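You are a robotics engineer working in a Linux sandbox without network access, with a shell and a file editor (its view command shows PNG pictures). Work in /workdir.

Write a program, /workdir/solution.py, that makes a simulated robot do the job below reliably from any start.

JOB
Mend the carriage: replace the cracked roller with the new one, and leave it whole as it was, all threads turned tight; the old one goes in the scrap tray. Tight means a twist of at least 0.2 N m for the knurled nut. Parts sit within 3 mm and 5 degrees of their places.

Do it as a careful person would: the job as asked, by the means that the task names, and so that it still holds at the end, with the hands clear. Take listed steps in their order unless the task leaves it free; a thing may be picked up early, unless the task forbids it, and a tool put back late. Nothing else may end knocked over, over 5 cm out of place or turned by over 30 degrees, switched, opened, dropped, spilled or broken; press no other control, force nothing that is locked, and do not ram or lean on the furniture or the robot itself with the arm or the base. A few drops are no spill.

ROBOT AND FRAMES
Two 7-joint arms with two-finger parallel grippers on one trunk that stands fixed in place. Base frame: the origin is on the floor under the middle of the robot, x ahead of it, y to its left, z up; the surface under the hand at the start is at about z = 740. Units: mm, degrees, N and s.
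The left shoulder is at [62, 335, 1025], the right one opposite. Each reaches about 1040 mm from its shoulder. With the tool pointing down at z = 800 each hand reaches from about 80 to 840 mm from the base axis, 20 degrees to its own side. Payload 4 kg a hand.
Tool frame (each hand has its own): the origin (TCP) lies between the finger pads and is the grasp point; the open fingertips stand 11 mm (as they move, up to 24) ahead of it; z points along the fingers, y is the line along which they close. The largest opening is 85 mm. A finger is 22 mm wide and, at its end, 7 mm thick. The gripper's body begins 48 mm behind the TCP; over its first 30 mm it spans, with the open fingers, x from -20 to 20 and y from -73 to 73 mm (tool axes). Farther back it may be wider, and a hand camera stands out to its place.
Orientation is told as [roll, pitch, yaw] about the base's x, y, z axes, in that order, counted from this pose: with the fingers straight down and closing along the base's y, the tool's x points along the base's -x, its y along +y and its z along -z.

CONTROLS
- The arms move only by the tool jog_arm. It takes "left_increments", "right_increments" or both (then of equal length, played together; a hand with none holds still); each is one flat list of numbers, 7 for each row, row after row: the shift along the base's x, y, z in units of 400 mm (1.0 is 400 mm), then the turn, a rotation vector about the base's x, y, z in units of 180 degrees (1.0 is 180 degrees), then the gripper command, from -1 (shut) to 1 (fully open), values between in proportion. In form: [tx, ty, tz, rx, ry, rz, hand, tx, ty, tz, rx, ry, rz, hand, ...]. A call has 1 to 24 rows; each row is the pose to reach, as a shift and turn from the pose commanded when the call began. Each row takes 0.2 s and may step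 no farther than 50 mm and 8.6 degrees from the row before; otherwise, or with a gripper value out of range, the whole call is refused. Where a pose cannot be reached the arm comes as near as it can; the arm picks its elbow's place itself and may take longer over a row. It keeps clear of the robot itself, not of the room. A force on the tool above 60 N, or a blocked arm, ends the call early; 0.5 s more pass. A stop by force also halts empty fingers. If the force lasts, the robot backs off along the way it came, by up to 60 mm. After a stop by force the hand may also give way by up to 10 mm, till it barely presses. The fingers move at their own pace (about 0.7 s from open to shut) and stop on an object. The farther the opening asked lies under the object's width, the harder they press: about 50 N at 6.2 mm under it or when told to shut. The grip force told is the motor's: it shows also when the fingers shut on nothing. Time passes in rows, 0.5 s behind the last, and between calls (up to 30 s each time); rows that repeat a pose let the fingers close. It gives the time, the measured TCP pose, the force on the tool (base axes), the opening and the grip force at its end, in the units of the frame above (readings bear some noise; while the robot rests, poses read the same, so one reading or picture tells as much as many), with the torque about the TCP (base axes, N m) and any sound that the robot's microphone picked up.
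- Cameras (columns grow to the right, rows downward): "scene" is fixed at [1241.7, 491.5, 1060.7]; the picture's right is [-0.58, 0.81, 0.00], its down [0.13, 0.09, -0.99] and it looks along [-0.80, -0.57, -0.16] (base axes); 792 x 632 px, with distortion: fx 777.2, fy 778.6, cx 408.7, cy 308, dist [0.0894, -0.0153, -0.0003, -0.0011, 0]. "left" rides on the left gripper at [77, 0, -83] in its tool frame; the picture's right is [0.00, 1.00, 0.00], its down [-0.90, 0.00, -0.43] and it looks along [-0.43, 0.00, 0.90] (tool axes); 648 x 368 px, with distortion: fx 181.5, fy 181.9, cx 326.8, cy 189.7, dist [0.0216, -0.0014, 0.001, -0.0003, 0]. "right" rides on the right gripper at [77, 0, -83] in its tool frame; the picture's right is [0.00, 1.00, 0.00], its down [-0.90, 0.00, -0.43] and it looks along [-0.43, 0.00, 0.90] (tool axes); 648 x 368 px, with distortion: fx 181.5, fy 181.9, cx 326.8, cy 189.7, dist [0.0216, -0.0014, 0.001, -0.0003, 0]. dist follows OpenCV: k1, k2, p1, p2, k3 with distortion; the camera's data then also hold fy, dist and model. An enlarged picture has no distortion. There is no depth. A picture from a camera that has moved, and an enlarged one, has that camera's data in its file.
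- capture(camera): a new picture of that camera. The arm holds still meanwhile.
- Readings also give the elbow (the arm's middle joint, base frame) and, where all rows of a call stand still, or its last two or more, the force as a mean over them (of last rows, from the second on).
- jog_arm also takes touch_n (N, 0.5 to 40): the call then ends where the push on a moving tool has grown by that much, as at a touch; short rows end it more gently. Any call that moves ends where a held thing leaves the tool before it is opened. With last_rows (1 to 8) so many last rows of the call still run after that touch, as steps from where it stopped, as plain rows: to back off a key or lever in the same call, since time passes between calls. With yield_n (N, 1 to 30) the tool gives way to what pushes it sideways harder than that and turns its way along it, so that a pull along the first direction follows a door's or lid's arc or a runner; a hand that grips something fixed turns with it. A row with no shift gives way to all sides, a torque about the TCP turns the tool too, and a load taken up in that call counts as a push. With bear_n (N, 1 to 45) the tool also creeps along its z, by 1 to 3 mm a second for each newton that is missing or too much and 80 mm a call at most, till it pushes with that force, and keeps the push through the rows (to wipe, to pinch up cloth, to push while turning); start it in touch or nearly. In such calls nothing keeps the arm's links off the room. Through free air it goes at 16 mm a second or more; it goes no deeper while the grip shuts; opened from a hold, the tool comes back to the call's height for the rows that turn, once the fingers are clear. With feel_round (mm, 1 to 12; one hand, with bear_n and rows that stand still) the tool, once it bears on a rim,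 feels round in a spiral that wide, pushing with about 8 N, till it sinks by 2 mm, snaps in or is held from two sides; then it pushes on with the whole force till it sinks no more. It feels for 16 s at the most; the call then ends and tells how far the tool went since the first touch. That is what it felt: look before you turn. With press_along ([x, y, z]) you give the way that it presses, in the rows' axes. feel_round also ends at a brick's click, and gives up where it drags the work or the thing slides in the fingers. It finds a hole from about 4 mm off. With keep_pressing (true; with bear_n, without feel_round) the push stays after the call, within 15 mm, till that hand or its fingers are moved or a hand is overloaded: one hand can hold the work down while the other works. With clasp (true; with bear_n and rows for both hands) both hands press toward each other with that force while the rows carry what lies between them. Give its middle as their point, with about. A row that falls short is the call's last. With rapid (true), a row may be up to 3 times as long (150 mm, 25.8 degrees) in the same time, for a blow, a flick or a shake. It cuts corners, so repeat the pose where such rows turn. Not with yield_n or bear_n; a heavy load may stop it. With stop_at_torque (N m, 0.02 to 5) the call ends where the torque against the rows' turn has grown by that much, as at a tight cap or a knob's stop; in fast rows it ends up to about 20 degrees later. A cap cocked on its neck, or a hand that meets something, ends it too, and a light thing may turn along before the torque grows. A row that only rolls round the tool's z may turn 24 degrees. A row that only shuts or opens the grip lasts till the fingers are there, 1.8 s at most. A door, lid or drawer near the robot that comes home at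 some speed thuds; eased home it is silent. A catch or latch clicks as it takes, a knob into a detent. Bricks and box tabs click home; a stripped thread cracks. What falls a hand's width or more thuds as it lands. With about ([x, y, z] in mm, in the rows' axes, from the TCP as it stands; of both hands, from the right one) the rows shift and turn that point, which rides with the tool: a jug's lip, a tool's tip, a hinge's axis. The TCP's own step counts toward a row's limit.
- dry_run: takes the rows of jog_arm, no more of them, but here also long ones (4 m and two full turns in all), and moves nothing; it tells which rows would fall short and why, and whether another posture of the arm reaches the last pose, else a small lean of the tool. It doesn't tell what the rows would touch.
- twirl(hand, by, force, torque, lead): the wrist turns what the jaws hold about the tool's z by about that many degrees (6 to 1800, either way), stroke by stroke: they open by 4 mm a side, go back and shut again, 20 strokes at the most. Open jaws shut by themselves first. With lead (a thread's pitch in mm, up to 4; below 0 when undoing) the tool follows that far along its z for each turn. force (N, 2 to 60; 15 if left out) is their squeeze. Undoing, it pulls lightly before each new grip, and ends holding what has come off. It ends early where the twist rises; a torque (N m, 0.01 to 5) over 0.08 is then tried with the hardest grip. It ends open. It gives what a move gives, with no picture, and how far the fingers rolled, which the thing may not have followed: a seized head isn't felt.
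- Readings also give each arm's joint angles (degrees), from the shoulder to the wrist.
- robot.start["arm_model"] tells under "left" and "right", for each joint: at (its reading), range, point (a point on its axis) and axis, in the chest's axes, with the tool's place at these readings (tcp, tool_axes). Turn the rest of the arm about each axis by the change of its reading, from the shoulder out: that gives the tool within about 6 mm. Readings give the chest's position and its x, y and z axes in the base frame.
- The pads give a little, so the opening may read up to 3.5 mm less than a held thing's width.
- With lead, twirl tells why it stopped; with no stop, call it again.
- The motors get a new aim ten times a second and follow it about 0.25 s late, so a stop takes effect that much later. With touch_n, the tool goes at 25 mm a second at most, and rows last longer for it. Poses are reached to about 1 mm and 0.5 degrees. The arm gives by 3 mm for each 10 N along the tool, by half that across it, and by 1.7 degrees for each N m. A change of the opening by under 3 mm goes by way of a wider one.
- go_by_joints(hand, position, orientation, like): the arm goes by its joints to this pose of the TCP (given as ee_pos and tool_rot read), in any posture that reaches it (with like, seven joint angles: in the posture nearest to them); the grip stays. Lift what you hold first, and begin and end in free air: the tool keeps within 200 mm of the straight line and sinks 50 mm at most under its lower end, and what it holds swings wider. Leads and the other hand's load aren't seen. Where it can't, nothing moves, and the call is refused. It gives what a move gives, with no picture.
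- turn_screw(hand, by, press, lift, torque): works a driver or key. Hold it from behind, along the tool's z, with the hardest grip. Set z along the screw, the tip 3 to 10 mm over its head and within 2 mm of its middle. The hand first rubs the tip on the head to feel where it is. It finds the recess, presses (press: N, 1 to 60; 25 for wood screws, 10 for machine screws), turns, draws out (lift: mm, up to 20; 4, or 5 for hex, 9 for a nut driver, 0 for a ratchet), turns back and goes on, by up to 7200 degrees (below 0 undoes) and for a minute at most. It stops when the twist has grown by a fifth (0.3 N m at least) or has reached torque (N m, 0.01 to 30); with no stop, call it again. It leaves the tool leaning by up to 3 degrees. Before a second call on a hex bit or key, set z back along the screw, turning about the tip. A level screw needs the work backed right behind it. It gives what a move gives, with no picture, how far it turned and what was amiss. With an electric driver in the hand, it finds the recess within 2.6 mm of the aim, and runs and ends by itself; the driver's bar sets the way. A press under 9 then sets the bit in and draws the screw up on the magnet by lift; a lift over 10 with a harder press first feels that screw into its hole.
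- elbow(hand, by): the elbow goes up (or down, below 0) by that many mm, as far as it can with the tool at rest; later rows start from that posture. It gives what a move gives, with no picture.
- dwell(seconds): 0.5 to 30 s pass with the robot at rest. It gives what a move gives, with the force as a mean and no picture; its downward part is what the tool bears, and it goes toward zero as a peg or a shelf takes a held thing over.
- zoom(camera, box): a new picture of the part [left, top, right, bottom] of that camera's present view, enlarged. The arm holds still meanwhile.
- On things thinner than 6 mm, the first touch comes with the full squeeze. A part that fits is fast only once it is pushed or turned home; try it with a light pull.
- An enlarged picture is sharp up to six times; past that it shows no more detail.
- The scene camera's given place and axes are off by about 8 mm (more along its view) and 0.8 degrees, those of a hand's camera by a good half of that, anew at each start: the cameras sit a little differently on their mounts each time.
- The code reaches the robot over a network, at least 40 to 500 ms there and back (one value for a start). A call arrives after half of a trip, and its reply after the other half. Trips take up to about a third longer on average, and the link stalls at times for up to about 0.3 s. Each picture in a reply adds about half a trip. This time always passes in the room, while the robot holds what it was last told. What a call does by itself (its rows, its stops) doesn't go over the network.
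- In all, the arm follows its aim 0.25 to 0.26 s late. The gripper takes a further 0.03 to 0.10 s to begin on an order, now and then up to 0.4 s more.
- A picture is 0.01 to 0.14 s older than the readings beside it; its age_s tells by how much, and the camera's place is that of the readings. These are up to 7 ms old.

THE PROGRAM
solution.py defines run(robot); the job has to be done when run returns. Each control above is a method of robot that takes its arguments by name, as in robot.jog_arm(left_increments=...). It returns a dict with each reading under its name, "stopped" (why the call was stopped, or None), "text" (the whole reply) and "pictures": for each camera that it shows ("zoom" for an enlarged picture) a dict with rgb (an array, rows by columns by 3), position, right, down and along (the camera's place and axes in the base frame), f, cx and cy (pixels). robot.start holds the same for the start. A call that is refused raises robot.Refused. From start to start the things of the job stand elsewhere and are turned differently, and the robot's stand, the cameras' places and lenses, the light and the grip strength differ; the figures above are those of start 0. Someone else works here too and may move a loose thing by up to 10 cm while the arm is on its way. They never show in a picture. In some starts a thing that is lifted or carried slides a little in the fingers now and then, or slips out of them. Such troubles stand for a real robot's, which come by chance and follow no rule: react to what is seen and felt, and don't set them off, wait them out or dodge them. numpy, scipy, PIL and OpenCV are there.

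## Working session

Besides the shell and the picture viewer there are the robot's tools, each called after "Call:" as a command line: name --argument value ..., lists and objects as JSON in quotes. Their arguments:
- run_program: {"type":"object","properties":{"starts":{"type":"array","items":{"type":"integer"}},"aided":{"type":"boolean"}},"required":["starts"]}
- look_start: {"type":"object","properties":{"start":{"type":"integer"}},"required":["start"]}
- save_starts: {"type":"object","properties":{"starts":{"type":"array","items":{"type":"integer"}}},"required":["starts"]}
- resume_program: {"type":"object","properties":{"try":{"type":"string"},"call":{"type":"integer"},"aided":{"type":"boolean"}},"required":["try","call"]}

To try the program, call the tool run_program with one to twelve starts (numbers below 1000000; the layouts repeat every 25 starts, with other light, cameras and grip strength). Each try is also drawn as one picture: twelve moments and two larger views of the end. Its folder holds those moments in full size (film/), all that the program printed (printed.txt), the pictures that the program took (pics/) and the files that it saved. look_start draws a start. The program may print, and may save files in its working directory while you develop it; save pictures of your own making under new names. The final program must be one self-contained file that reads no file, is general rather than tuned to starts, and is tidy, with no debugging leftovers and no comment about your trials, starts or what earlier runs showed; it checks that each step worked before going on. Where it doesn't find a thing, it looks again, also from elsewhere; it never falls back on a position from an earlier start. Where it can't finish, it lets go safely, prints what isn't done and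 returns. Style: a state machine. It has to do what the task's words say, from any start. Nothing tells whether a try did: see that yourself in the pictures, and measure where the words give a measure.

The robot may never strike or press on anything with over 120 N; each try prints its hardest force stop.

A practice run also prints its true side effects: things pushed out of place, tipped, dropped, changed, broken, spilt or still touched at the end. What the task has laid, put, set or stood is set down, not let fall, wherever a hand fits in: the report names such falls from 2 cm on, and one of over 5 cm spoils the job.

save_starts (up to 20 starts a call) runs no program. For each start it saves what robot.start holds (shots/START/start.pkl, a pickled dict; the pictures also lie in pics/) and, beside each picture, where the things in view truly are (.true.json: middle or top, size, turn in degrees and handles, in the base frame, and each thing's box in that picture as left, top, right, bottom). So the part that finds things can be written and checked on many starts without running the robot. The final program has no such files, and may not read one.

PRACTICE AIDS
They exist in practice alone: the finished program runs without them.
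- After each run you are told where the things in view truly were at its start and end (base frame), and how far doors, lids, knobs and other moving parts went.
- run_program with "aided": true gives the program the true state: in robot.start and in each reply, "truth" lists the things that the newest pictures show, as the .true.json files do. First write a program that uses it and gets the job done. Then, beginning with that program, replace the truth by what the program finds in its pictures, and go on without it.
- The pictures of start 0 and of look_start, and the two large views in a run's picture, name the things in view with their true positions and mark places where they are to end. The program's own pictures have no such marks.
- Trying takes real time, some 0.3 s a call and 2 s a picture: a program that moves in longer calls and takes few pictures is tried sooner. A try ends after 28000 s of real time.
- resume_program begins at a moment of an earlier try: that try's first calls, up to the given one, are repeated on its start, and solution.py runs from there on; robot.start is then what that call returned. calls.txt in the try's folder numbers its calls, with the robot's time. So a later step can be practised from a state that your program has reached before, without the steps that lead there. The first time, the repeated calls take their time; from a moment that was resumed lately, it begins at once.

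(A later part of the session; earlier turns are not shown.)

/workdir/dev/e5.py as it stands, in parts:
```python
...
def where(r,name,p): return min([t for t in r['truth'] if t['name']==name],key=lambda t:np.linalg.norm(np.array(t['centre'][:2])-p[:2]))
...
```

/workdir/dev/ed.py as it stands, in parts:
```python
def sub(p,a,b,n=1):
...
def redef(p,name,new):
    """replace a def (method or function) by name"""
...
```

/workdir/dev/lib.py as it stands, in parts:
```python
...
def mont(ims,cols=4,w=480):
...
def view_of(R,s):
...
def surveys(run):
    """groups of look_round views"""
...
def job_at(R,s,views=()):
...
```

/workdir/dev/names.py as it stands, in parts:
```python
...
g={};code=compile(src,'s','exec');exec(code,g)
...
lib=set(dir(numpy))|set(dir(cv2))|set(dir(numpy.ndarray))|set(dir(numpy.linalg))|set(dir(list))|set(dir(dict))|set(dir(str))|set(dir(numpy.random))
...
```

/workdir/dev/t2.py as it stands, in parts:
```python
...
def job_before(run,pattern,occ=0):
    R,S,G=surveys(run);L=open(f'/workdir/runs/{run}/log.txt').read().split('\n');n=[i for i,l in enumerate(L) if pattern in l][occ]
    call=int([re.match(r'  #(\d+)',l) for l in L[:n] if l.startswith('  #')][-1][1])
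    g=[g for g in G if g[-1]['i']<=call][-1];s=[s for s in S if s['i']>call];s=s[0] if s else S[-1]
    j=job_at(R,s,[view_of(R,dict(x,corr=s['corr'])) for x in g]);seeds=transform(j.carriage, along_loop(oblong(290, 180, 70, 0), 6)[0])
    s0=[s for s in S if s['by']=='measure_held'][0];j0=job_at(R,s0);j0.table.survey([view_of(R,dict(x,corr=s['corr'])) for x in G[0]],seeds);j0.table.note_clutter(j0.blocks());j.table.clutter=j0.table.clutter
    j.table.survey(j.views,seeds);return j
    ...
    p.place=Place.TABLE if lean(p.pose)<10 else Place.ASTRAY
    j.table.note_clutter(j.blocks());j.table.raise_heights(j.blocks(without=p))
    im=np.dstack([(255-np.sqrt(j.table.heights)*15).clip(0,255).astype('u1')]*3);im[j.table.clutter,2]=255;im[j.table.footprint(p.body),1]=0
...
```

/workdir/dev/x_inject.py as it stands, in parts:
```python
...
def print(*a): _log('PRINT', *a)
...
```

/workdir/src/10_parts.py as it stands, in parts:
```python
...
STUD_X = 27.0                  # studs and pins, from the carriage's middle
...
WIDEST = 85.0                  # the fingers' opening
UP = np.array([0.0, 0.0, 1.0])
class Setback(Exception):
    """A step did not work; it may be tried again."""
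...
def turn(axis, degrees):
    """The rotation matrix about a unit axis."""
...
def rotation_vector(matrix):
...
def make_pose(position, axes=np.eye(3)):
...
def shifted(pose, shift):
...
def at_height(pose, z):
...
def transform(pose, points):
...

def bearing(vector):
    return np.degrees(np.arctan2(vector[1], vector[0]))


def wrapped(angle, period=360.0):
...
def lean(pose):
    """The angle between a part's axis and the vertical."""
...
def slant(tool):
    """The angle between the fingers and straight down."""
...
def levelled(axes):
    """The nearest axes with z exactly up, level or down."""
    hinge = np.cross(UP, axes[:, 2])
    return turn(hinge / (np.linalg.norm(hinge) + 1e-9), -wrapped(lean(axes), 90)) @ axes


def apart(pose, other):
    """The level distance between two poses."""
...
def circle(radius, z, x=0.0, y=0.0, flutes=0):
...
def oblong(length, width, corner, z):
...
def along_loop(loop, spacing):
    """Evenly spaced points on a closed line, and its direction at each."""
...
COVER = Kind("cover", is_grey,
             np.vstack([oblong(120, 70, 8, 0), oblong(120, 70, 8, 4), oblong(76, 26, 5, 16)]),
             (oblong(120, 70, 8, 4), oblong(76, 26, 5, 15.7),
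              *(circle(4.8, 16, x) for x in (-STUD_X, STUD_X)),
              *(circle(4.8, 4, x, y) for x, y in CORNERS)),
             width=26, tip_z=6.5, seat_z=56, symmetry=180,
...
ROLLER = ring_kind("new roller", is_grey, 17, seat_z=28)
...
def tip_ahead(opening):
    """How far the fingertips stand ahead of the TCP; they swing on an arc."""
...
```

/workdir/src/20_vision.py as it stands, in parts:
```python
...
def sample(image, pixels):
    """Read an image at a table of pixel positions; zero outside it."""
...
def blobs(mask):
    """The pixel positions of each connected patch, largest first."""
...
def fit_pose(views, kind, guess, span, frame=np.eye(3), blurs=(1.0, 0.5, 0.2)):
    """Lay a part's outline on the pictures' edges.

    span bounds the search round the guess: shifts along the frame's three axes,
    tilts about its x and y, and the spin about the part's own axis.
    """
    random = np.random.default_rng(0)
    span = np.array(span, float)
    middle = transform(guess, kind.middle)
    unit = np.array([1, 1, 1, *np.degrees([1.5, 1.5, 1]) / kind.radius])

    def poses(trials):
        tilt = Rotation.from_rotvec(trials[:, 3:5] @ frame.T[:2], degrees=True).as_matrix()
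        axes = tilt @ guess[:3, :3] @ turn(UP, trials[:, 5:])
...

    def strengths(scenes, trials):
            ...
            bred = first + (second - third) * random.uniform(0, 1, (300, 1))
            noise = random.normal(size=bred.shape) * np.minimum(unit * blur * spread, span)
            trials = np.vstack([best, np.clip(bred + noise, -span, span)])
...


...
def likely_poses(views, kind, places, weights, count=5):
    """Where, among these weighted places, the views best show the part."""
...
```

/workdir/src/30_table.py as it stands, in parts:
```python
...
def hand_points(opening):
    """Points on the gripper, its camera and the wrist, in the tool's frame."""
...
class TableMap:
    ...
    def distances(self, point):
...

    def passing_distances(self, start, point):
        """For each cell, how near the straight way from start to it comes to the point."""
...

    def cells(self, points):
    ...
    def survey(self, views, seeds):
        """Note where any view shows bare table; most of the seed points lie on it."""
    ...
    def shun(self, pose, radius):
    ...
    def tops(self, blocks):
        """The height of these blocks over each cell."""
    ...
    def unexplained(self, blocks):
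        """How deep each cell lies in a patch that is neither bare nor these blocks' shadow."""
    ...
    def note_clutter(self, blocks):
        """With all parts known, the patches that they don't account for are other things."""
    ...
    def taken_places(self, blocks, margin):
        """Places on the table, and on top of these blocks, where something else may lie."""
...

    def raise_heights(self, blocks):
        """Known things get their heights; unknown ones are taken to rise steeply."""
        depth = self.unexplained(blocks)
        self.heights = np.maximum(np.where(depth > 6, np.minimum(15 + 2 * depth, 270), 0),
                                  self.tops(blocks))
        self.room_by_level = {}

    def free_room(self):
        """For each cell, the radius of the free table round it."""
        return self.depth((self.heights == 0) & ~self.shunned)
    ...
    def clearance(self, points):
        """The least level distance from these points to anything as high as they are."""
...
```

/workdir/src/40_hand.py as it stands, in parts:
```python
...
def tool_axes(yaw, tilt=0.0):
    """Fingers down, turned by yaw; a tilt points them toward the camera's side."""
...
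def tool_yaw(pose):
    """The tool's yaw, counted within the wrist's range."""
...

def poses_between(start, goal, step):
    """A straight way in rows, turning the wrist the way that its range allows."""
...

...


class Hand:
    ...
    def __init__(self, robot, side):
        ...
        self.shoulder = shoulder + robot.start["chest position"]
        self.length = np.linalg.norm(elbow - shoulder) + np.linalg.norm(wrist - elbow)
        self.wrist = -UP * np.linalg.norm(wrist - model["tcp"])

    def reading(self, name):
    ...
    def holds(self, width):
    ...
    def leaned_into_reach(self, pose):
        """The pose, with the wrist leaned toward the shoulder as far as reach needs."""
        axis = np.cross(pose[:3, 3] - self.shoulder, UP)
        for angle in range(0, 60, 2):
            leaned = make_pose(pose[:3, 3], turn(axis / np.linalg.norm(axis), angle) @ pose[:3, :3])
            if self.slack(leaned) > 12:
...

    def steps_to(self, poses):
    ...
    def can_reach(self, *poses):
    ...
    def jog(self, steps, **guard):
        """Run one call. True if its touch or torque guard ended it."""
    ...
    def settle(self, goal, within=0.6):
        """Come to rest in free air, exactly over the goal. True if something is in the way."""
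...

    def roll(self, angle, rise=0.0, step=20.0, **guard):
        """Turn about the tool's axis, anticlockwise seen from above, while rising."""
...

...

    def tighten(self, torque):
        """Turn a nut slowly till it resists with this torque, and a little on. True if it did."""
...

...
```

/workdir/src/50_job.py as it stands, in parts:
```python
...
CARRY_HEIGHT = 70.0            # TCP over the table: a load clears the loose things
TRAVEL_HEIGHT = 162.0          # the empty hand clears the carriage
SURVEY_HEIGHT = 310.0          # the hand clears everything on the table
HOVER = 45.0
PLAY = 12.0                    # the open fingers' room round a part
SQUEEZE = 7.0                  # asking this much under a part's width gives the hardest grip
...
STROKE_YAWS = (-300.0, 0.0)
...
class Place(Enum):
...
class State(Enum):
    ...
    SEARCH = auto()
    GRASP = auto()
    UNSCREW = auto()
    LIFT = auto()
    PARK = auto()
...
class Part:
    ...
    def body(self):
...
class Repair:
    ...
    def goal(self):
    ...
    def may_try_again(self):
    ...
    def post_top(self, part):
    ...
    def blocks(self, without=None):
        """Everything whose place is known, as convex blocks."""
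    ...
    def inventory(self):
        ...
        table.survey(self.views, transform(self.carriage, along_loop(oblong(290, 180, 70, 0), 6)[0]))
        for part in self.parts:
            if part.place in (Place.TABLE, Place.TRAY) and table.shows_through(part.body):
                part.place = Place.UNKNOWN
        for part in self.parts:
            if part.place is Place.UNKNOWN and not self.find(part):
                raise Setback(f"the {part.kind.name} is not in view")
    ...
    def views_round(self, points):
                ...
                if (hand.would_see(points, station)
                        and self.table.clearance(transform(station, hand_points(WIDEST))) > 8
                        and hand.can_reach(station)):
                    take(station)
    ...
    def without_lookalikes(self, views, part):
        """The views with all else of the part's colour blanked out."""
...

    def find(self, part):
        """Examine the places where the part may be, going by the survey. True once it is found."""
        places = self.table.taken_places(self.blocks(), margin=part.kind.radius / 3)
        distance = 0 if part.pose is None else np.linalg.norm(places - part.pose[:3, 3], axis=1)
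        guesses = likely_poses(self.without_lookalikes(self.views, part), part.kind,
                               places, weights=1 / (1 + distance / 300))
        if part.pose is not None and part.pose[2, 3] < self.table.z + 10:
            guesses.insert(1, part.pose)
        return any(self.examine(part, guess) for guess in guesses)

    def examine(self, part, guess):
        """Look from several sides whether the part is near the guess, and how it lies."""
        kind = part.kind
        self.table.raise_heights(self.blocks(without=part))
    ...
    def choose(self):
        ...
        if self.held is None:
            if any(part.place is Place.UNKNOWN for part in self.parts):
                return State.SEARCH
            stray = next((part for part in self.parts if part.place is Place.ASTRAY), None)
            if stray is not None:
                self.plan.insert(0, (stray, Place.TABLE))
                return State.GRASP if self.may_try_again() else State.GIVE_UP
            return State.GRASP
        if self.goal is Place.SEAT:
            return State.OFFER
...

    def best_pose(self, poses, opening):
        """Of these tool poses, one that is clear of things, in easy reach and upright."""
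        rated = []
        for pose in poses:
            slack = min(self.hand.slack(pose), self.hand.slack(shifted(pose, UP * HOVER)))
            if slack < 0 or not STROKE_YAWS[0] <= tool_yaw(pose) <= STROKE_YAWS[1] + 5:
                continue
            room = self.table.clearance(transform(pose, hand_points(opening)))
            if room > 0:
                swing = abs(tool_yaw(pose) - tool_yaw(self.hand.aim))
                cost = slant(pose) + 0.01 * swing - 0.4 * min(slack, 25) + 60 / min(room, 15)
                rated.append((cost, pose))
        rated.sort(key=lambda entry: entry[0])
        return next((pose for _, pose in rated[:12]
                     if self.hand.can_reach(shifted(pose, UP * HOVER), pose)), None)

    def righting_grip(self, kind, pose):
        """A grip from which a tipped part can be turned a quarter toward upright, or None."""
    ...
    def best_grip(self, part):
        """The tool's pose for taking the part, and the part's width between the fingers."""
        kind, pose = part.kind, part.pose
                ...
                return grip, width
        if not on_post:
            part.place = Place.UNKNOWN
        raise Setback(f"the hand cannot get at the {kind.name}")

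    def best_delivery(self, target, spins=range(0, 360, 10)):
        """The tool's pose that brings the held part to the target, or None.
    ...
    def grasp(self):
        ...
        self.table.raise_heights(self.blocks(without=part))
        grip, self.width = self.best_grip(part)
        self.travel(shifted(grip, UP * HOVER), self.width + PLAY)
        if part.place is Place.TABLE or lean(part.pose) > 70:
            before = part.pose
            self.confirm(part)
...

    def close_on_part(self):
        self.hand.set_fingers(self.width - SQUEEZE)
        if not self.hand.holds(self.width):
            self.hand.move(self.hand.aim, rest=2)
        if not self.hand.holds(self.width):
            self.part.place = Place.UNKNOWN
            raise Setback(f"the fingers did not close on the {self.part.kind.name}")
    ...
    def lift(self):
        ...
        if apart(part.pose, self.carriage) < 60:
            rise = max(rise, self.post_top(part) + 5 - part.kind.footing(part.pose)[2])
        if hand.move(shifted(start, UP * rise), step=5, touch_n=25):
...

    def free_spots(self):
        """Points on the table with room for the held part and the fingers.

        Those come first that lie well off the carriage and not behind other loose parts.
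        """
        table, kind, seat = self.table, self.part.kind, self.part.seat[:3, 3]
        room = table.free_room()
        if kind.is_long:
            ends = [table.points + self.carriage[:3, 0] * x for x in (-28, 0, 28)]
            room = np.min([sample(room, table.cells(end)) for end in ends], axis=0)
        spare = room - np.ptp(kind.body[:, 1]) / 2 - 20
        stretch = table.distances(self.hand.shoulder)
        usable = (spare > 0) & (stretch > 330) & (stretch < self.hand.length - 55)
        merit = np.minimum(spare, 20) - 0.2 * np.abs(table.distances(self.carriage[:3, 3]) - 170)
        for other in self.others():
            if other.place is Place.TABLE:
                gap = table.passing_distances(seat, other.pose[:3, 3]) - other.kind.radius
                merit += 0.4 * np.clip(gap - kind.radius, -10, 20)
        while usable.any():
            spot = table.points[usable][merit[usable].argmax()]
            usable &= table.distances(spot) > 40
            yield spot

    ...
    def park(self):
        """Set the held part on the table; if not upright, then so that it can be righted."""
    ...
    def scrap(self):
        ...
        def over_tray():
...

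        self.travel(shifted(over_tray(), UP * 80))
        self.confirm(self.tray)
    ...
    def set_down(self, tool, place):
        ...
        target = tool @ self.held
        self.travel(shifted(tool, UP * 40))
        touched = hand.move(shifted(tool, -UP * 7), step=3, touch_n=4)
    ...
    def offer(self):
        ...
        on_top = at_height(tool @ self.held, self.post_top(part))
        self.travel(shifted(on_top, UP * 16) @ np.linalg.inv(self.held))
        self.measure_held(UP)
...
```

```bash
cd /workdir && cp -r src dev/src_v2 && cat > /tmp/e.py <<'EOF'
exec(open('dev/ed.py').read())
H='src/40_hand.py';T='src/30_table.py';J='src/50_job.py';P='src/10_parts.py'
sub(P,'''def bearing(vector):''','''def unit(vector):
    return vector / (np.linalg.norm(vector) + 1e-9)


def bearing(vector):''')
sub(P,'''    hinge = np.cross(UP, axes[:, 2])
    return turn(hinge / (np.linalg.norm(hinge) + 1e-9), -wrapped(lean(axes), 90)) @ axes''','''    return turn(unit(np.cross(UP, axes[:, 2])), -wrapped(lean(axes), 90)) @ axes''')
sub('src/20_vision.py','    unit = np.array([1, 1, 1,','    grain = np.array([1, 1, 1,')
sub('src/20_vision.py','np.minimum(unit * blur','np.minimum(grain * blur')
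redef(H,'poses_between','''
def pose_figures(pose):
    """The tool's position, its tilt as a rotation vector, and its yaw."""
    yaw = tool_yaw(pose)
    return np.r_[pose[:3, 3], rotation_vector(pose[:3, :3] @ tool_axes(yaw).T), yaw]


def partway(start, goal, share):
    """A pose between two others, the wrist turning the way that its range allows."""
    figures = (1 - share) * pose_figures(start) + share * pose_figures(goal)
    return make_pose(figures[:3], turn(figures[3:6], 1) @ tool_axes(figures[6]))


def poses_between(start, goal, step):
    """A straight way in rows; a fast one slows down at its end."""
    change = pose_figures(goal) - pose_figures(start)
    shift, tilt, swing = map(np.linalg.norm, np.split(change, [3, 6]))
    shares = np.linspace(0, 1, int(np.ceil(max(shift / step, (tilt + swing) / 8, 1))) + 1)[1:]
    if shift * shares[0] > 8:
        shares = np.r_[shares[:-1], 1 - shares[0] * np.array([0.4, 0.1, 0])]
    return [partway(start, goal, share) for share in shares]
''')
sub(H,'''        self.length = np.linalg.norm(elbow - shoulder) + np.linalg.norm(wrist - elbow)
''','''        self.links = np.linalg.norm([elbow - shoulder, wrist - elbow], axis=1)
''')
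redef(H,'slack','''
    def joints(self, pose, swing=0.0):
        """The elbow and the wrist at this pose, the elbow swung outward from the top."""
        wrist = transform(pose, self.wrist)
        span, along = np.linalg.norm(wrist - self.shoulder), unit(wrist - self.shoulder)
        upper, fore = self.links
        run = min((span ** 2 + upper ** 2 - fore ** 2) / (2 * span), upper)
        across = turn(along, swing) @ unit(UP - along * along[2])
        return self.shoulder + along * run + across * np.sqrt(upper ** 2 - run ** 2), wrist

    def slack(self, pose):
        """How much farther the arm could stretch, or its wrist bend, at this pose."""
        elbow, wrist = self.joints(pose)
        bend = np.degrees(np.arccos(unit(wrist - elbow) @ pose[:3, 2]))
        return min(self.links.sum() - np.linalg.norm(wrist - self.shoulder), 2 * (117 - bend))

    def arm_points(self, pose):
        """Points on the underside of the arm, as far as it is over the table."""
        elbow, wrist = self.joints(pose, swing=45)
        line = np.vstack([np.linspace(self.shoulder, elbow, 12), np.linspace(elbow, wrist, 8)])
        line = line[line[:, 0] > self.shoulder[0] + 200]
        return (line[:, None] + [(0, -45, -35), (0, 0, -55), (0, 45, -35)]).reshape(-1, 3)
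''')
sub(H,'''        axis = np.cross(pose[:3, 3] - self.shoulder, UP)
''','''        axis = unit(np.cross(pose[:3, 3] - self.shoulder, UP))
''')
sub(H,'turn(axis / np.linalg.norm(axis), angle)','turn(axis, angle)')
redef(H,'move','''
    def rows_clear_of_wall(self, rows):
        """How many rows may run before the elbow swings out beyond the shoulder."""
        room = self.reading("elbow")[1] - self.shoulder[1] + 35
        for count, row in enumerate(rows):
            outward = transform(self.aim, self.wrist)[1] - transform(row, self.wrist)[1]
            sway = 0.6 * outward + 0.9 * max(tool_yaw(row) - tool_yaw(self.aim), 0)
            if self.side == "right" and sway > max(room, 3):
                return count
        return len(rows)

    def move(self, *goals, step=40.0, rest=0, opening=None, **guard):
        """Go straight from goal to goal, then rest some rows. True if a guard ended it."""
        if opening is not None:
            self.asked_opening = opening
        legs = [leg for leg in zip((self.aim, *goals), goals) if not np.allclose(*leg)]
        rows = [row for leg in legs for row in poses_between(*leg, step)] or [goals[-1]]
        rows += [goals[-1]] * rest
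        while rows:
            count = len(np.array_split(rows, -(-len(rows) // 22))[0])
            if self.rows_clear_of_wall(rows[:count]) < count:
                self.reply = self.robot.elbow(hand=self.side, by=200)
                count = max(self.rows_clear_of_wall(rows[:count]), 4)
            if self.jog(self.steps_to(rows[:count]), **guard):
                return True
            rows = rows[count:]
        return False
''')
sub(H,'def roll(self, angle, rise=0.0, step=20.0, **guard):','def roll(self, angle, rise=0.0, step=13.0, **guard):')
sub(H,'''    def tighten(self''','''    def stroke(self, way):
        """Touch what lies just under the fingertips and slide it this way."""
        self.move(shifted(self.aim, -UP * 12), step=2, touch_n=3)
        self.move(shifted(self.aim, way), step=2.5, bear_n=6, press_along=[0, 0, -1])
        self.aim = self.pose

    def tighten(self''')

# map
redef(T,'passing_distances','')
redef(T,'note_clutter','''
    def tidy_up(self, blocks, all_known):
        """Strike the known things from the survey. If that is all parts, the rest is clutter."""
        depth = self.unexplained(blocks)
        self.bare = depth == 0
        if self.clutter is None and all_known:
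            self.clutter = self.depth(depth <= 6) < 8

    def new_patches(self, blocks):
        """The middles of the largest patches that neither clutter nor these blocks account for."""
        if self.clutter is None:
            return []
        return [self.points[patch[:, 1], patch[:, 0]].mean(0)
                for patch in blobs((self.unexplained(blocks) > 5) & ~self.clutter)[:3]]
''')
redef(T,'raise_heights','''
    def raise_heights(self, blocks):
        """Known things get their heights; unknown ones are taken to rise steeply to the wall."""
        depth, y = self.unexplained(blocks), self.points[..., 1]
        front = np.minimum.accumulate(np.where(depth == 0, y, np.inf)[::-1])[::-1]
        rise = 15 + 2 * np.where(np.isinf(front), depth, front - y)
        self.heights = np.maximum(np.where(depth > 6, np.minimum(rise, 270), 0), self.tops(blocks))
        self.room_by_level = {}
''')
open(T,'a').write('''
    def detour(self, start, goal, radius):
        """The point by way of which a load of this radius passes over least, on a short way."""
        hazard = np.clip((radius + 20 - self.room(0)) / 4, 0, 6).astype(np.float32)
        hazard += (self.room(35) < radius + 20) * np.float32(6)
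        spots = self.points[::8, ::8][self.room(35)[::8, ::8] > 40]
        spots = np.vstack([(start + goal) / 2, spots])
        cost = np.r_[0, np.full(len(spots) - 1, 30.0)]
        for end in (start, goal):
            ways = self.cells(np.linspace(end, spots, 30, axis=1))
            cost += np.linalg.norm((spots - end)[:, :2], axis=1) * (1 + sample(hazard, ways).mean(1))
        return spots[cost.argmin()] if cost.argmin() else None
''')

# job
sub(J,'''    GRASP = auto()
''','''    GRASP = auto()
    DRAG = auto()
''')
sub(J,'''        for part in self.parts:
            if part.place is Place.UNKNOWN and not self.find(part):
                raise Setback(f"the {part.kind.name} is not in view")
        table.note_clutter(self.blocks())
        return State.CHOOSE''','''        lost = [part for part in self.parts if part.place is Place.UNKNOWN and not self.find(part)]
        table.tidy_up(self.blocks(), all_known=not lost)
        if lost:
            raise Setback(f"the {lost[0].kind.name} is not in view")
        return State.CHOOSE''')
sub(J,'''                        and self.table.clearance(transform(station, hand_points(WIDEST))) > 8
''','''                        and self.clearance(station, hand_points(WIDEST)) > 8
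''')
redef(J,'find','''
    def find(self, part):
        """Examine the places where the part may be, going by the survey. True once it is found."""
        places = self.table.taken_places(self.blocks(), margin=part.kind.radius / 3)
        distance = 0 if part.pose is None else np.linalg.norm(places - part.pose[:3, 3], axis=1)
        guesses = likely_poses(self.without_lookalikes(self.views, part), part.kind,
                               places, weights=1 / (1 + distance / 300))
        if part.pose is not None and part.pose[2, 3] < self.table.z + 10:
            guesses.insert(1, part.pose)
        if not part.kind.is_long:
            guesses[1:1] = map(make_pose, self.table.new_patches(self.blocks()))
        return any(self.examine(part, guess) for guess in guesses)
''')
sub(J,'''            if any(part.place is Place.UNKNOWN for part in self.parts):
                return State.SEARCH
            stray = next((part for part in self.parts if part.place is Place.ASTRAY), None)
            if stray is not None:
                self.plan.insert(0, (stray, Place.TABLE))
                return State.GRASP if self.may_try_again() else State.GIVE_UP
            return State.GRASP
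''','''            missing = any(part.place is Place.UNKNOWN for part in self.parts)
            strays = [part for part in self.parts if part.place is Place.ASTRAY]
            if not strays:
                return State.SEARCH if missing else State.GRASP
            topmost = max(strays, key=lambda part: part.body[:, 2].mean())
            self.table.shun(topmost.pose, missing * (topmost.kind.radius + 30))
            self.plan.insert(0, (topmost, Place.TABLE))
            return State.GRASP if self.may_try_again() else State.GIVE_UP
''')
sub(J,'''    def best_pose(self''','''    def clearance(self, pose, points):
        """The level room round the arm and these points of the tool, with the tool at this pose."""
        return self.table.clearance(np.vstack([transform(pose, points), self.hand.arm_points(pose)]))

    def best_pose(self''')
redef(J,'best_pose','''
    def best_pose(self, poses, opening):
        """Of these tool poses, one that is clear of things, in easy reach and upright."""
        hand, rated = self.hand, []
        for pose in poses:
            slack = min(hand.slack(pose), hand.slack(shifted(pose, UP * HOVER)),
                        transform(pose, hand.wrist)[1] - hand.shoulder[1])
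            if slack < 0 or not STROKE_YAWS[0] <= tool_yaw(pose) <= STROKE_YAWS[1] + 5:
                continue
            if (room := self.clearance(pose, hand_points(opening))) > 0:
                swing = abs(tool_yaw(pose) - tool_yaw(hand.aim))
                cost = slant(pose) + 0.01 * swing - 0.4 * min(slack, 25) + 60 / min(room, 15)
                rated.append((cost, pose))
        rated.sort(key=lambda entry: entry[0])
        return next((pose for _, pose in rated[:12]
                     if hand.can_reach(shifted(pose, UP * HOVER), pose)), None)
''')
sub(J,'''        """The tool's pose for taking the part, and the part's width between the fingers."""''','''        """The tool's pose for taking the part, or None, and its width between the fingers."""''')
sub(J,'''        if not on_post:
            part.place = Place.UNKNOWN
        raise Setback(f"the hand cannot get at the {kind.name}")
''','''        return None, 0
''')
redef(J,'travel','''
    def way_over(self, start, goal, points, low):
        """The corners of a way at this height that climbs over whatever these points would meet."""
        levels = self.table.z + np.arange(low, SURVEY_HEIGHT + 10, 10)

        def raised(pose, z):
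            return self.hand.leaned_into_reach(at_height(pose, z))

        def is_clear(pose):
            return self.clearance(shifted(pose, -UP * 12), points) > 5

        way = [start, *poses_between(start, goal, 8)]
        needs = np.array([next((z for z in levels if is_clear(raised(pose, z))), levels[-1])
                          for pose in way])
        high = np.flatnonzero(needs > levels[0])
        if not len(high):
            return [raised(start, levels[0]), raised(goal, levels[0])]
        first, last = max(high[0] - 2, 0), min(high[-1] + 2, len(way) - 1)
        return ([raised(start, levels[0]), raised(way[first], levels[0])] * int(first > 0)
                + [raised(way[first], needs.max()), raised(way[last], needs.max())]
                + [raised(way[last], levels[0]), raised(goal, levels[0])] * int(last < len(way) - 1))

    def travel(self, goal, opening):
        """Take the empty hand to the goal."""
        hand = self.hand
        points = hand_points(round(max(hand.opening, opening)))
        low = np.clip(max(hand.aim[2, 3], goal[2, 3]) - self.table.z, TRAVEL_HEIGHT, SURVEY_HEIGHT)
        hand.move(*self.way_over(hand.aim, goal, points, low), goal, rest=2, opening=opening)

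    def porch(self, pose):
        """A pose over the held part's post, moved level to beside the carriage; else the same."""
        seat, load = self.part.seat, pose @ self.held
        if apart(load, seat) > 5 or load[2, 3] < self.post_top(self.part) + 3:
            return pose
        x, y, _ = transform(np.linalg.inv(self.carriage), seat[:3, 3])
        way = (0, PORCH, 0) if abs(y) < 1 else 70 * unit(np.array([x - STUD_X * np.sign(x), y, 0]))
        return self.hand.leaned_into_reach(shifted(pose, self.carriage[:3, :3] @ way + UP * 8))

    def carry(self, goal):
        """Take the held part to the goal: low, slowly and round other things."""
        kind = self.part.kind
        points = np.vstack([hand_points(round(self.width)), transform(self.held, kind.lattice)])
        stops = [self.porch(self.hand.aim), self.porch(goal)]
        spot = self.table.detour(stops[0][:3, 3], stops[1][:3, 3], min(kind.radius, 45))
        if spot is not None:
            legs = [apart(make_pose(spot), stop) for stop in stops]
            stops.insert(1, make_pose(spot, partway(*stops, legs[0] / sum(legs))[:3, :3]))
        corners = [corner for leg in zip(stops, stops[1:])
                   for corner in self.way_over(*leg, points, CARRY_HEIGHT)]
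        self.hand.move(stops[0], *corners, stops[-1], goal, step=20, rest=2)
''')
sub(J,'HOVER = 45.0\n','PORCH = 90.0                   # loads go up and down this far beside the studs\nHOVER = 45.0\n')
sub(J,'self.travel(shifted(over_tray(), UP * 80))','self.carry(shifted(over_tray(), UP * 80))')
sub(J,'self.travel(shifted(tool, UP * 40))','self.carry(shifted(tool, UP * 40))')
sub(J,'self.travel(shifted(on_top, UP * 16)','self.carry(shifted(on_top, UP * 16)')
sub(J,'''        grip, self.width = self.best_grip(part)
''','''        grip, self.width = self.best_grip(part)
        if grip is None:
            return State.DRAG
''')
sub(J,'''    def close_on_part(self):''','''    def drag(self):
        """Draw a part that the fingers cannot get round into the open, with a fingertip on it."""
        part, kind = self.part, self.part.kind
        footing = kind.footing(part.pose)
        top = np.r_[footing[:2], part.body[:, 2].max()]
        press = None
        if part.place in (Place.TABLE, Place.ASTRAY):
            part.place = Place.UNKNOWN
            press = self.best_pose([make_pose(top - axes @ (offset, 0, tip_ahead(0)), axes)
                                    for axes in map(tool_axes, range(0, 360, 10))
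                                    for offset in (0, 10, -10)], 0)
        if press is None:
            raise Setback(f"the hand cannot get at the {kind.name}")

        def openness(way):
            steps = np.outer((0.2, 0.4, 0.7, 1), way)
            if any(self.clearance(shifted(press, step), hand_points(0)) == 0 for step in steps):
                return 0
            room = np.mean([self.table.clearance(footing + [step + UP * 3]) for step in steps])
            return room + self.table.clearance(part.body + way + UP * 3)

        way = max(circle(45, 0)[::4], key=openness)
        self.travel(shifted(press, UP * HOVER), 0)
        if not self.hand.settle(shifted(press, UP * 6)):
            self.hand.stroke(way)
        self.rise()
        self.examine(part, shifted(part.pose, way))
        return State.CHOOSE if self.may_try_again() else State.GIVE_UP

    def feels_part(self):
        """Whether the fingers press on the part; in doubt, they get a moment to settle."""
        if not self.hand.holds(self.width):
            self.hand.move(self.hand.aim, rest=2)
        return self.hand.holds(self.width)

    def close_on_part(self):''')
sub(J,'''        if not self.hand.holds(self.width):
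            self.hand.move(self.hand.aim, rest=2)
        if not self.hand.holds(self.width):
            self.part.place''','''        if not self.feels_part():
            self.part.place''')
sub(J,'''        if not self.hand.holds(self.width):
            raise Setback(f"the {self.part.kind.name} has left''','''        if not self.feels_part():
            raise Setback(f"the {self.part.kind.name} has left''')
sub(J,'self.post_top(part) + 5 - part.kind','self.post_top(part) + 10 - part.kind')
redef(J,'free_spots','''
    def free_spots(self):
        """Points on the table with room for the held part and the fingers, best first.

        The cover goes right beside the carriage, the smaller parts well clear of tall things.
        """
        table, kind = self.table, self.part.kind
        room = table.free_room()
        if kind.is_long:
            ends = [table.points + self.carriage[:3, 0] * x for x in (-28, 0, 28)]
            room = np.min([sample(room, table.cells(end)) for end in ends], axis=0)
        spare = room - np.ptp(kind.body[:, 1]) / 2 - 20
        stretch = table.distances(self.hand.shoulder)
        usable = (spare > 0) & (stretch > 330) & (stretch < self.hand.links.sum() - 55)
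        way = table.distances(transform(self.carriage, (-STUD_X, PORCH, 0)))
        merit = np.minimum(spare, 20) - 0.2 * np.abs(way - (kind is not COVER) * (100 + kind.radius))
        merit += 0.3 * np.minimum(table.room(35), 70 if kind.is_long else 120)
        while usable.any():
            spot = table.points[usable][merit[usable].argmax()]
            usable &= table.distances(spot) > 40
            yield spot
''')
EOF
python3 /tmp/e.py; python3 dev/names.py; sed -i 's/note_clutter(\(j0\?\).blocks())/tidy_up(\1.blocks(),True)/g' dev/t2.py; cat > dev/t1.py <<'EOF'
exec(open('/workdir/dev/lib.py').read())
ims=[]
for n in range(12):
    R,S,G=surveys(f'013_start{n}');s=[s for s in S if s['by']=='measure_held'][0]
    V=[view_of(R,dict(x,corr=s['corr'])) for x in G[0]];j=job_at(R,s,V);j.held=None
    j.table.survey(V,transform(j.carriage, along_loop(oblong(290, 180, 70, 0), 6)[0]));j.parts[1].place=Place.SEAT;j.table.tidy_up(j.blocks(),True)
    ways=[];h=j.hand;t0=time.time()
    def move(*g,**k): ways.append(np.array([h.aim,*g]));h.aim=g[-1]
    h.move=move
    def set_down(tool,place): j.carry(shifted(tool,UP*40));j.part.pose=tool@j.held;j.part.place=place
    j.set_down=set_down;info=[]
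    for p in j.parts[1:8]+j.parts[-2:]:
        j.plan=[(p,Place.TABLE)];j.table.raise_heights(j.blocks(without=p));g,j.width=j.best_grip(p);j.held=np.linalg.inv(g)@p.pose;info.append(round(slant(g)))
        h.aim=shifted(g,UP*(j.post_top(p)+10-p.pose[2,3] if p.place is Place.SEAT else 15));p.place=Place.HAND
        if p is j.old_roller: set_down(j.best_delivery(shifted(j.tray.pose,UP*4)),Place.TRAY)
        elif p.kind is ROLLER and slant(g)<12: j.carry(at_height(j.best_delivery(p.seat)@j.held,j.post_top(p)+16)@np.linalg.inv(j.held));p.place=Place.TABLE
        else: j.park()
    print(n,info,'zmax',[int(w[:,2,3].max()-740) for w in ways],'len',[int(np.linalg.norm(np.diff(w[:,:3,3],axis=0),axis=1).sum()) for w in ways],'%.0fs'%(time.time()-t0))
    j.table.raise_heights(j.blocks());im=cv2.resize(np.dstack([(255-np.sqrt(j.table.heights)*15).clip(0,255).astype('u1')]*3),None,fx=2,fy=2)
    for w in ways:
        for a,b in zip(w,w[1:]): cv2.line(im,*[tuple((j.table.cells(q[:3,3])*2).astype(int)) for q in (a,b)],(255,0,0) if b[2,3]>850 else (255,150,0) if b[2,3]>815 else (0,160,0),2)
    ims.append(im[::-1][230:830,60:860])
mont(ims,4,440)
EOF
python3 dev/t1.py
```

```text
unused globals ['run']
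unknown attrs ['Refused', 'dry_run', 'elbow', 'fun', 'integers', 'jog_arm', 'start', 'value', 'x', 'zoom']
unused methods [] unread attrs set()
long lines [427, 446, 599, 687, 1106, 1119, 1160, 1196, 1245, 1279, 1283, 1321, 1526, 1535, 1647]
0 [0, 0, 0, 0, 0, 0, 0, 0, 18] zmax [157, 157, 157, 157, 157, 161, 108, 107, 80] len [289, 290, 347, 228, 351, 509, 304, 406, 621] 3s
1 [0, 0, 0, 0, 0, 0, 4, 0, 26] zmax [157, 157, 157, 157, 157, 161, 108, 107, 80] len [289, 388, 392, 265, 595, 567, 453, 390, 576] 3s
2 [0, 0, 0, 0, 0, 0, 0, 0, 18] zmax [157, 157, 157, 157, 157, 161, 108, 107, 69] len [265, 417, 393, 249, 494, 470, 464, 378, 469] 3s
3 [0, 0, 0, 0, 0, 0, 0, 0, 0] zmax [157, 157, 157, 157, 157, 161, 108, 107, 113] len [290, 372, 342, 502, 435, 220, 522, 603, 382] 3s
4 [0, 0, 0, 0, 0, 0, 0, 0, 0] zmax [157, 157, 157, 157, 157, 161, 108, 149, 113] len [289, 307, 299, 384, 367, 209, 607, 778, 428] 3s
5 [0, 0, 0, 0, 0, 0, 0, 0, 0] zmax [157, 157, 157, 157, 157, 161, 108, 107, 113] len [289, 367, 280, 478, 375, 518, 413, 435, 253] 3s
6 [0, 0, 0, 0, 0, 0, 0, 0, 18] zmax [157, 157, 157, 157, 157, 161, 108, 107, 70] len [289, 338, 317, 445, 390, 208, 477, 821, 249] 3s
7 [0, 0, 0, 0, 0, 0, 0, 0, 0] zmax [157, 157, 157, 157, 157, 161, 108, 107, 113] len [289, 287, 316, 397, 666, 236, 583, 610, 423] 3s
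8 [0, 0, 0, 0, 0, 0, 0, 0, 0] zmax [157, 157, 157, 157, 157, 161, 108, 107, 113] len [292, 375, 344, 292, 421, 189, 542, 914, 574] 3s
9 [0, 0, 0, 0, 0, 0, 4, 0, 42] zmax [157, 157, 157, 157, 157, 161, 108, 139, 69] len [289, 361, 334, 431, 407, 223, 547, 907, 662] 3s
10 [0, 0, 0, 0, 0, 0, 0, 0, 0] zmax [157, 157, 157, 157, 157, 161, 108, 119, 113] len [289, 303, 295, 382, 363, 207, 579, 924, 703] 3s
11 [0, 0, 0, 0, 0, 0, 0, 0, 26] zmax [157, 157, 157, 157, 157, 161, 108, 107, 80] len [289, 335, 253, 437, 440, 483, 350, 413, 536] 3s
```

View /tmp/a.png

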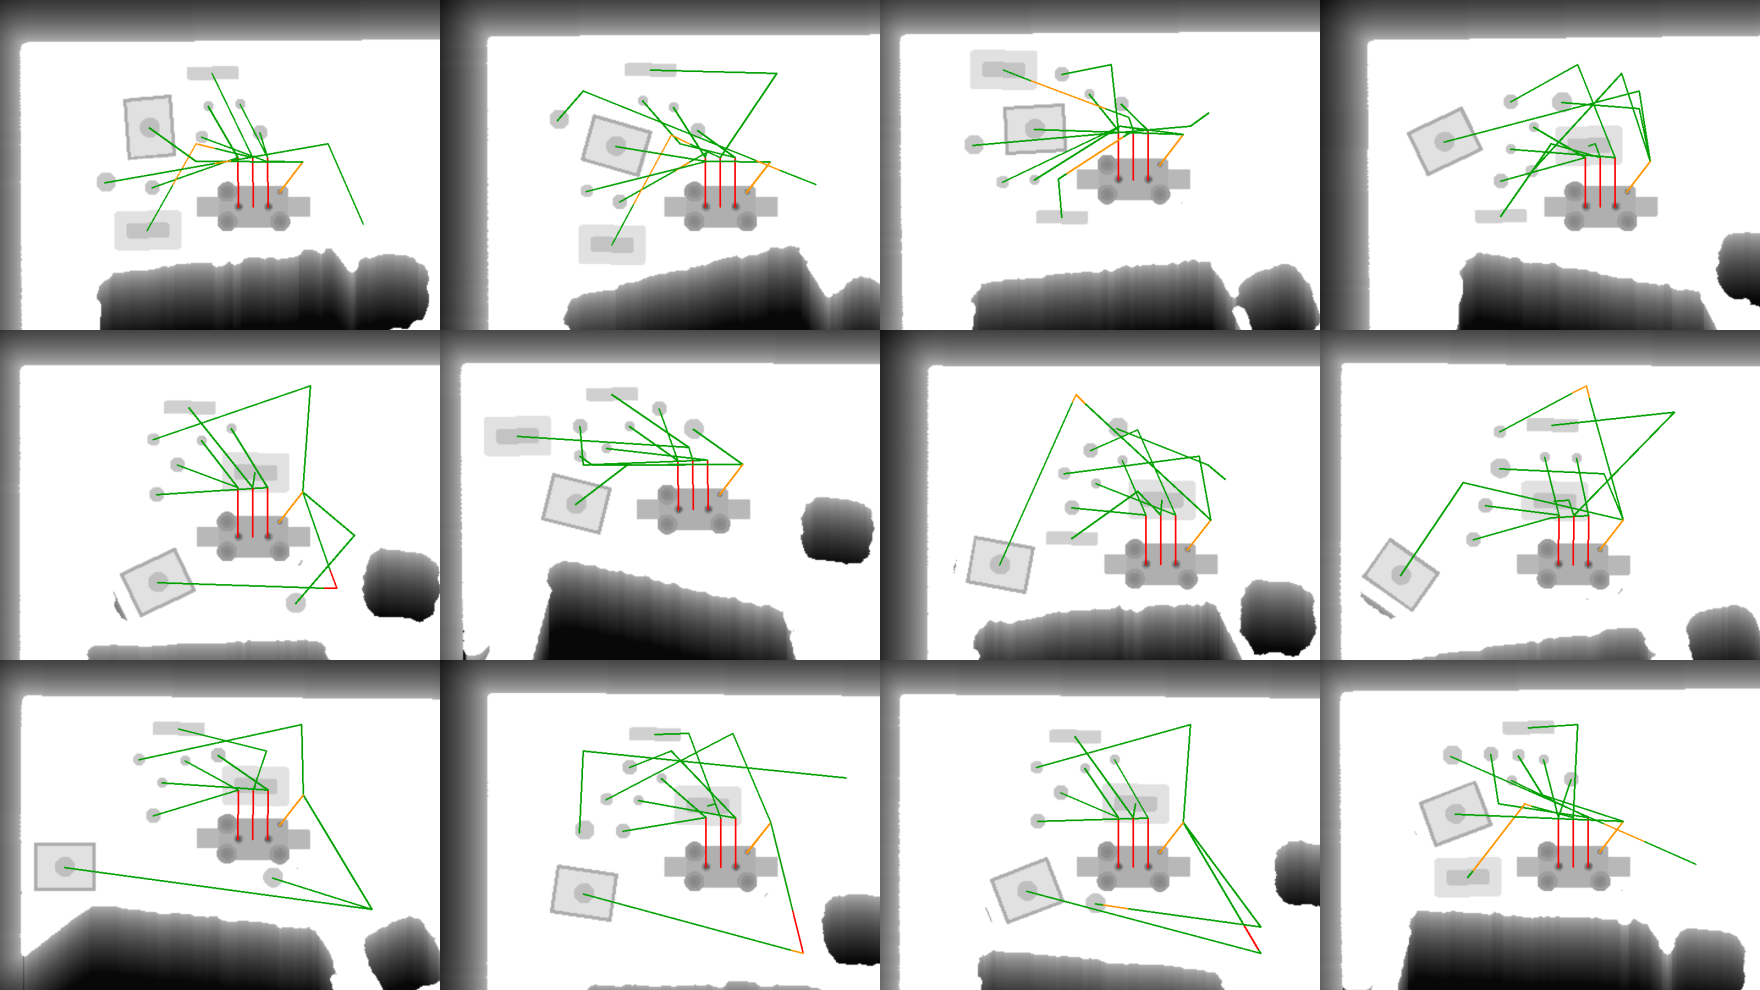

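```bash
cd /workdir && wc -l src/* && cat dev/build.sh
```

```text
  263 src/10_parts.py
  296 src/20_vision.py
  129 src/30_table.py
  235 src/40_hand.py
  788 src/50_job.py
 1711 total
cd /workdir; cat src/[0-9]*.py > solution.py; [ "$1" = final ] || cat dev/logger.py $1 >> solution.py; python3 -m py_compile solution.py; date
```

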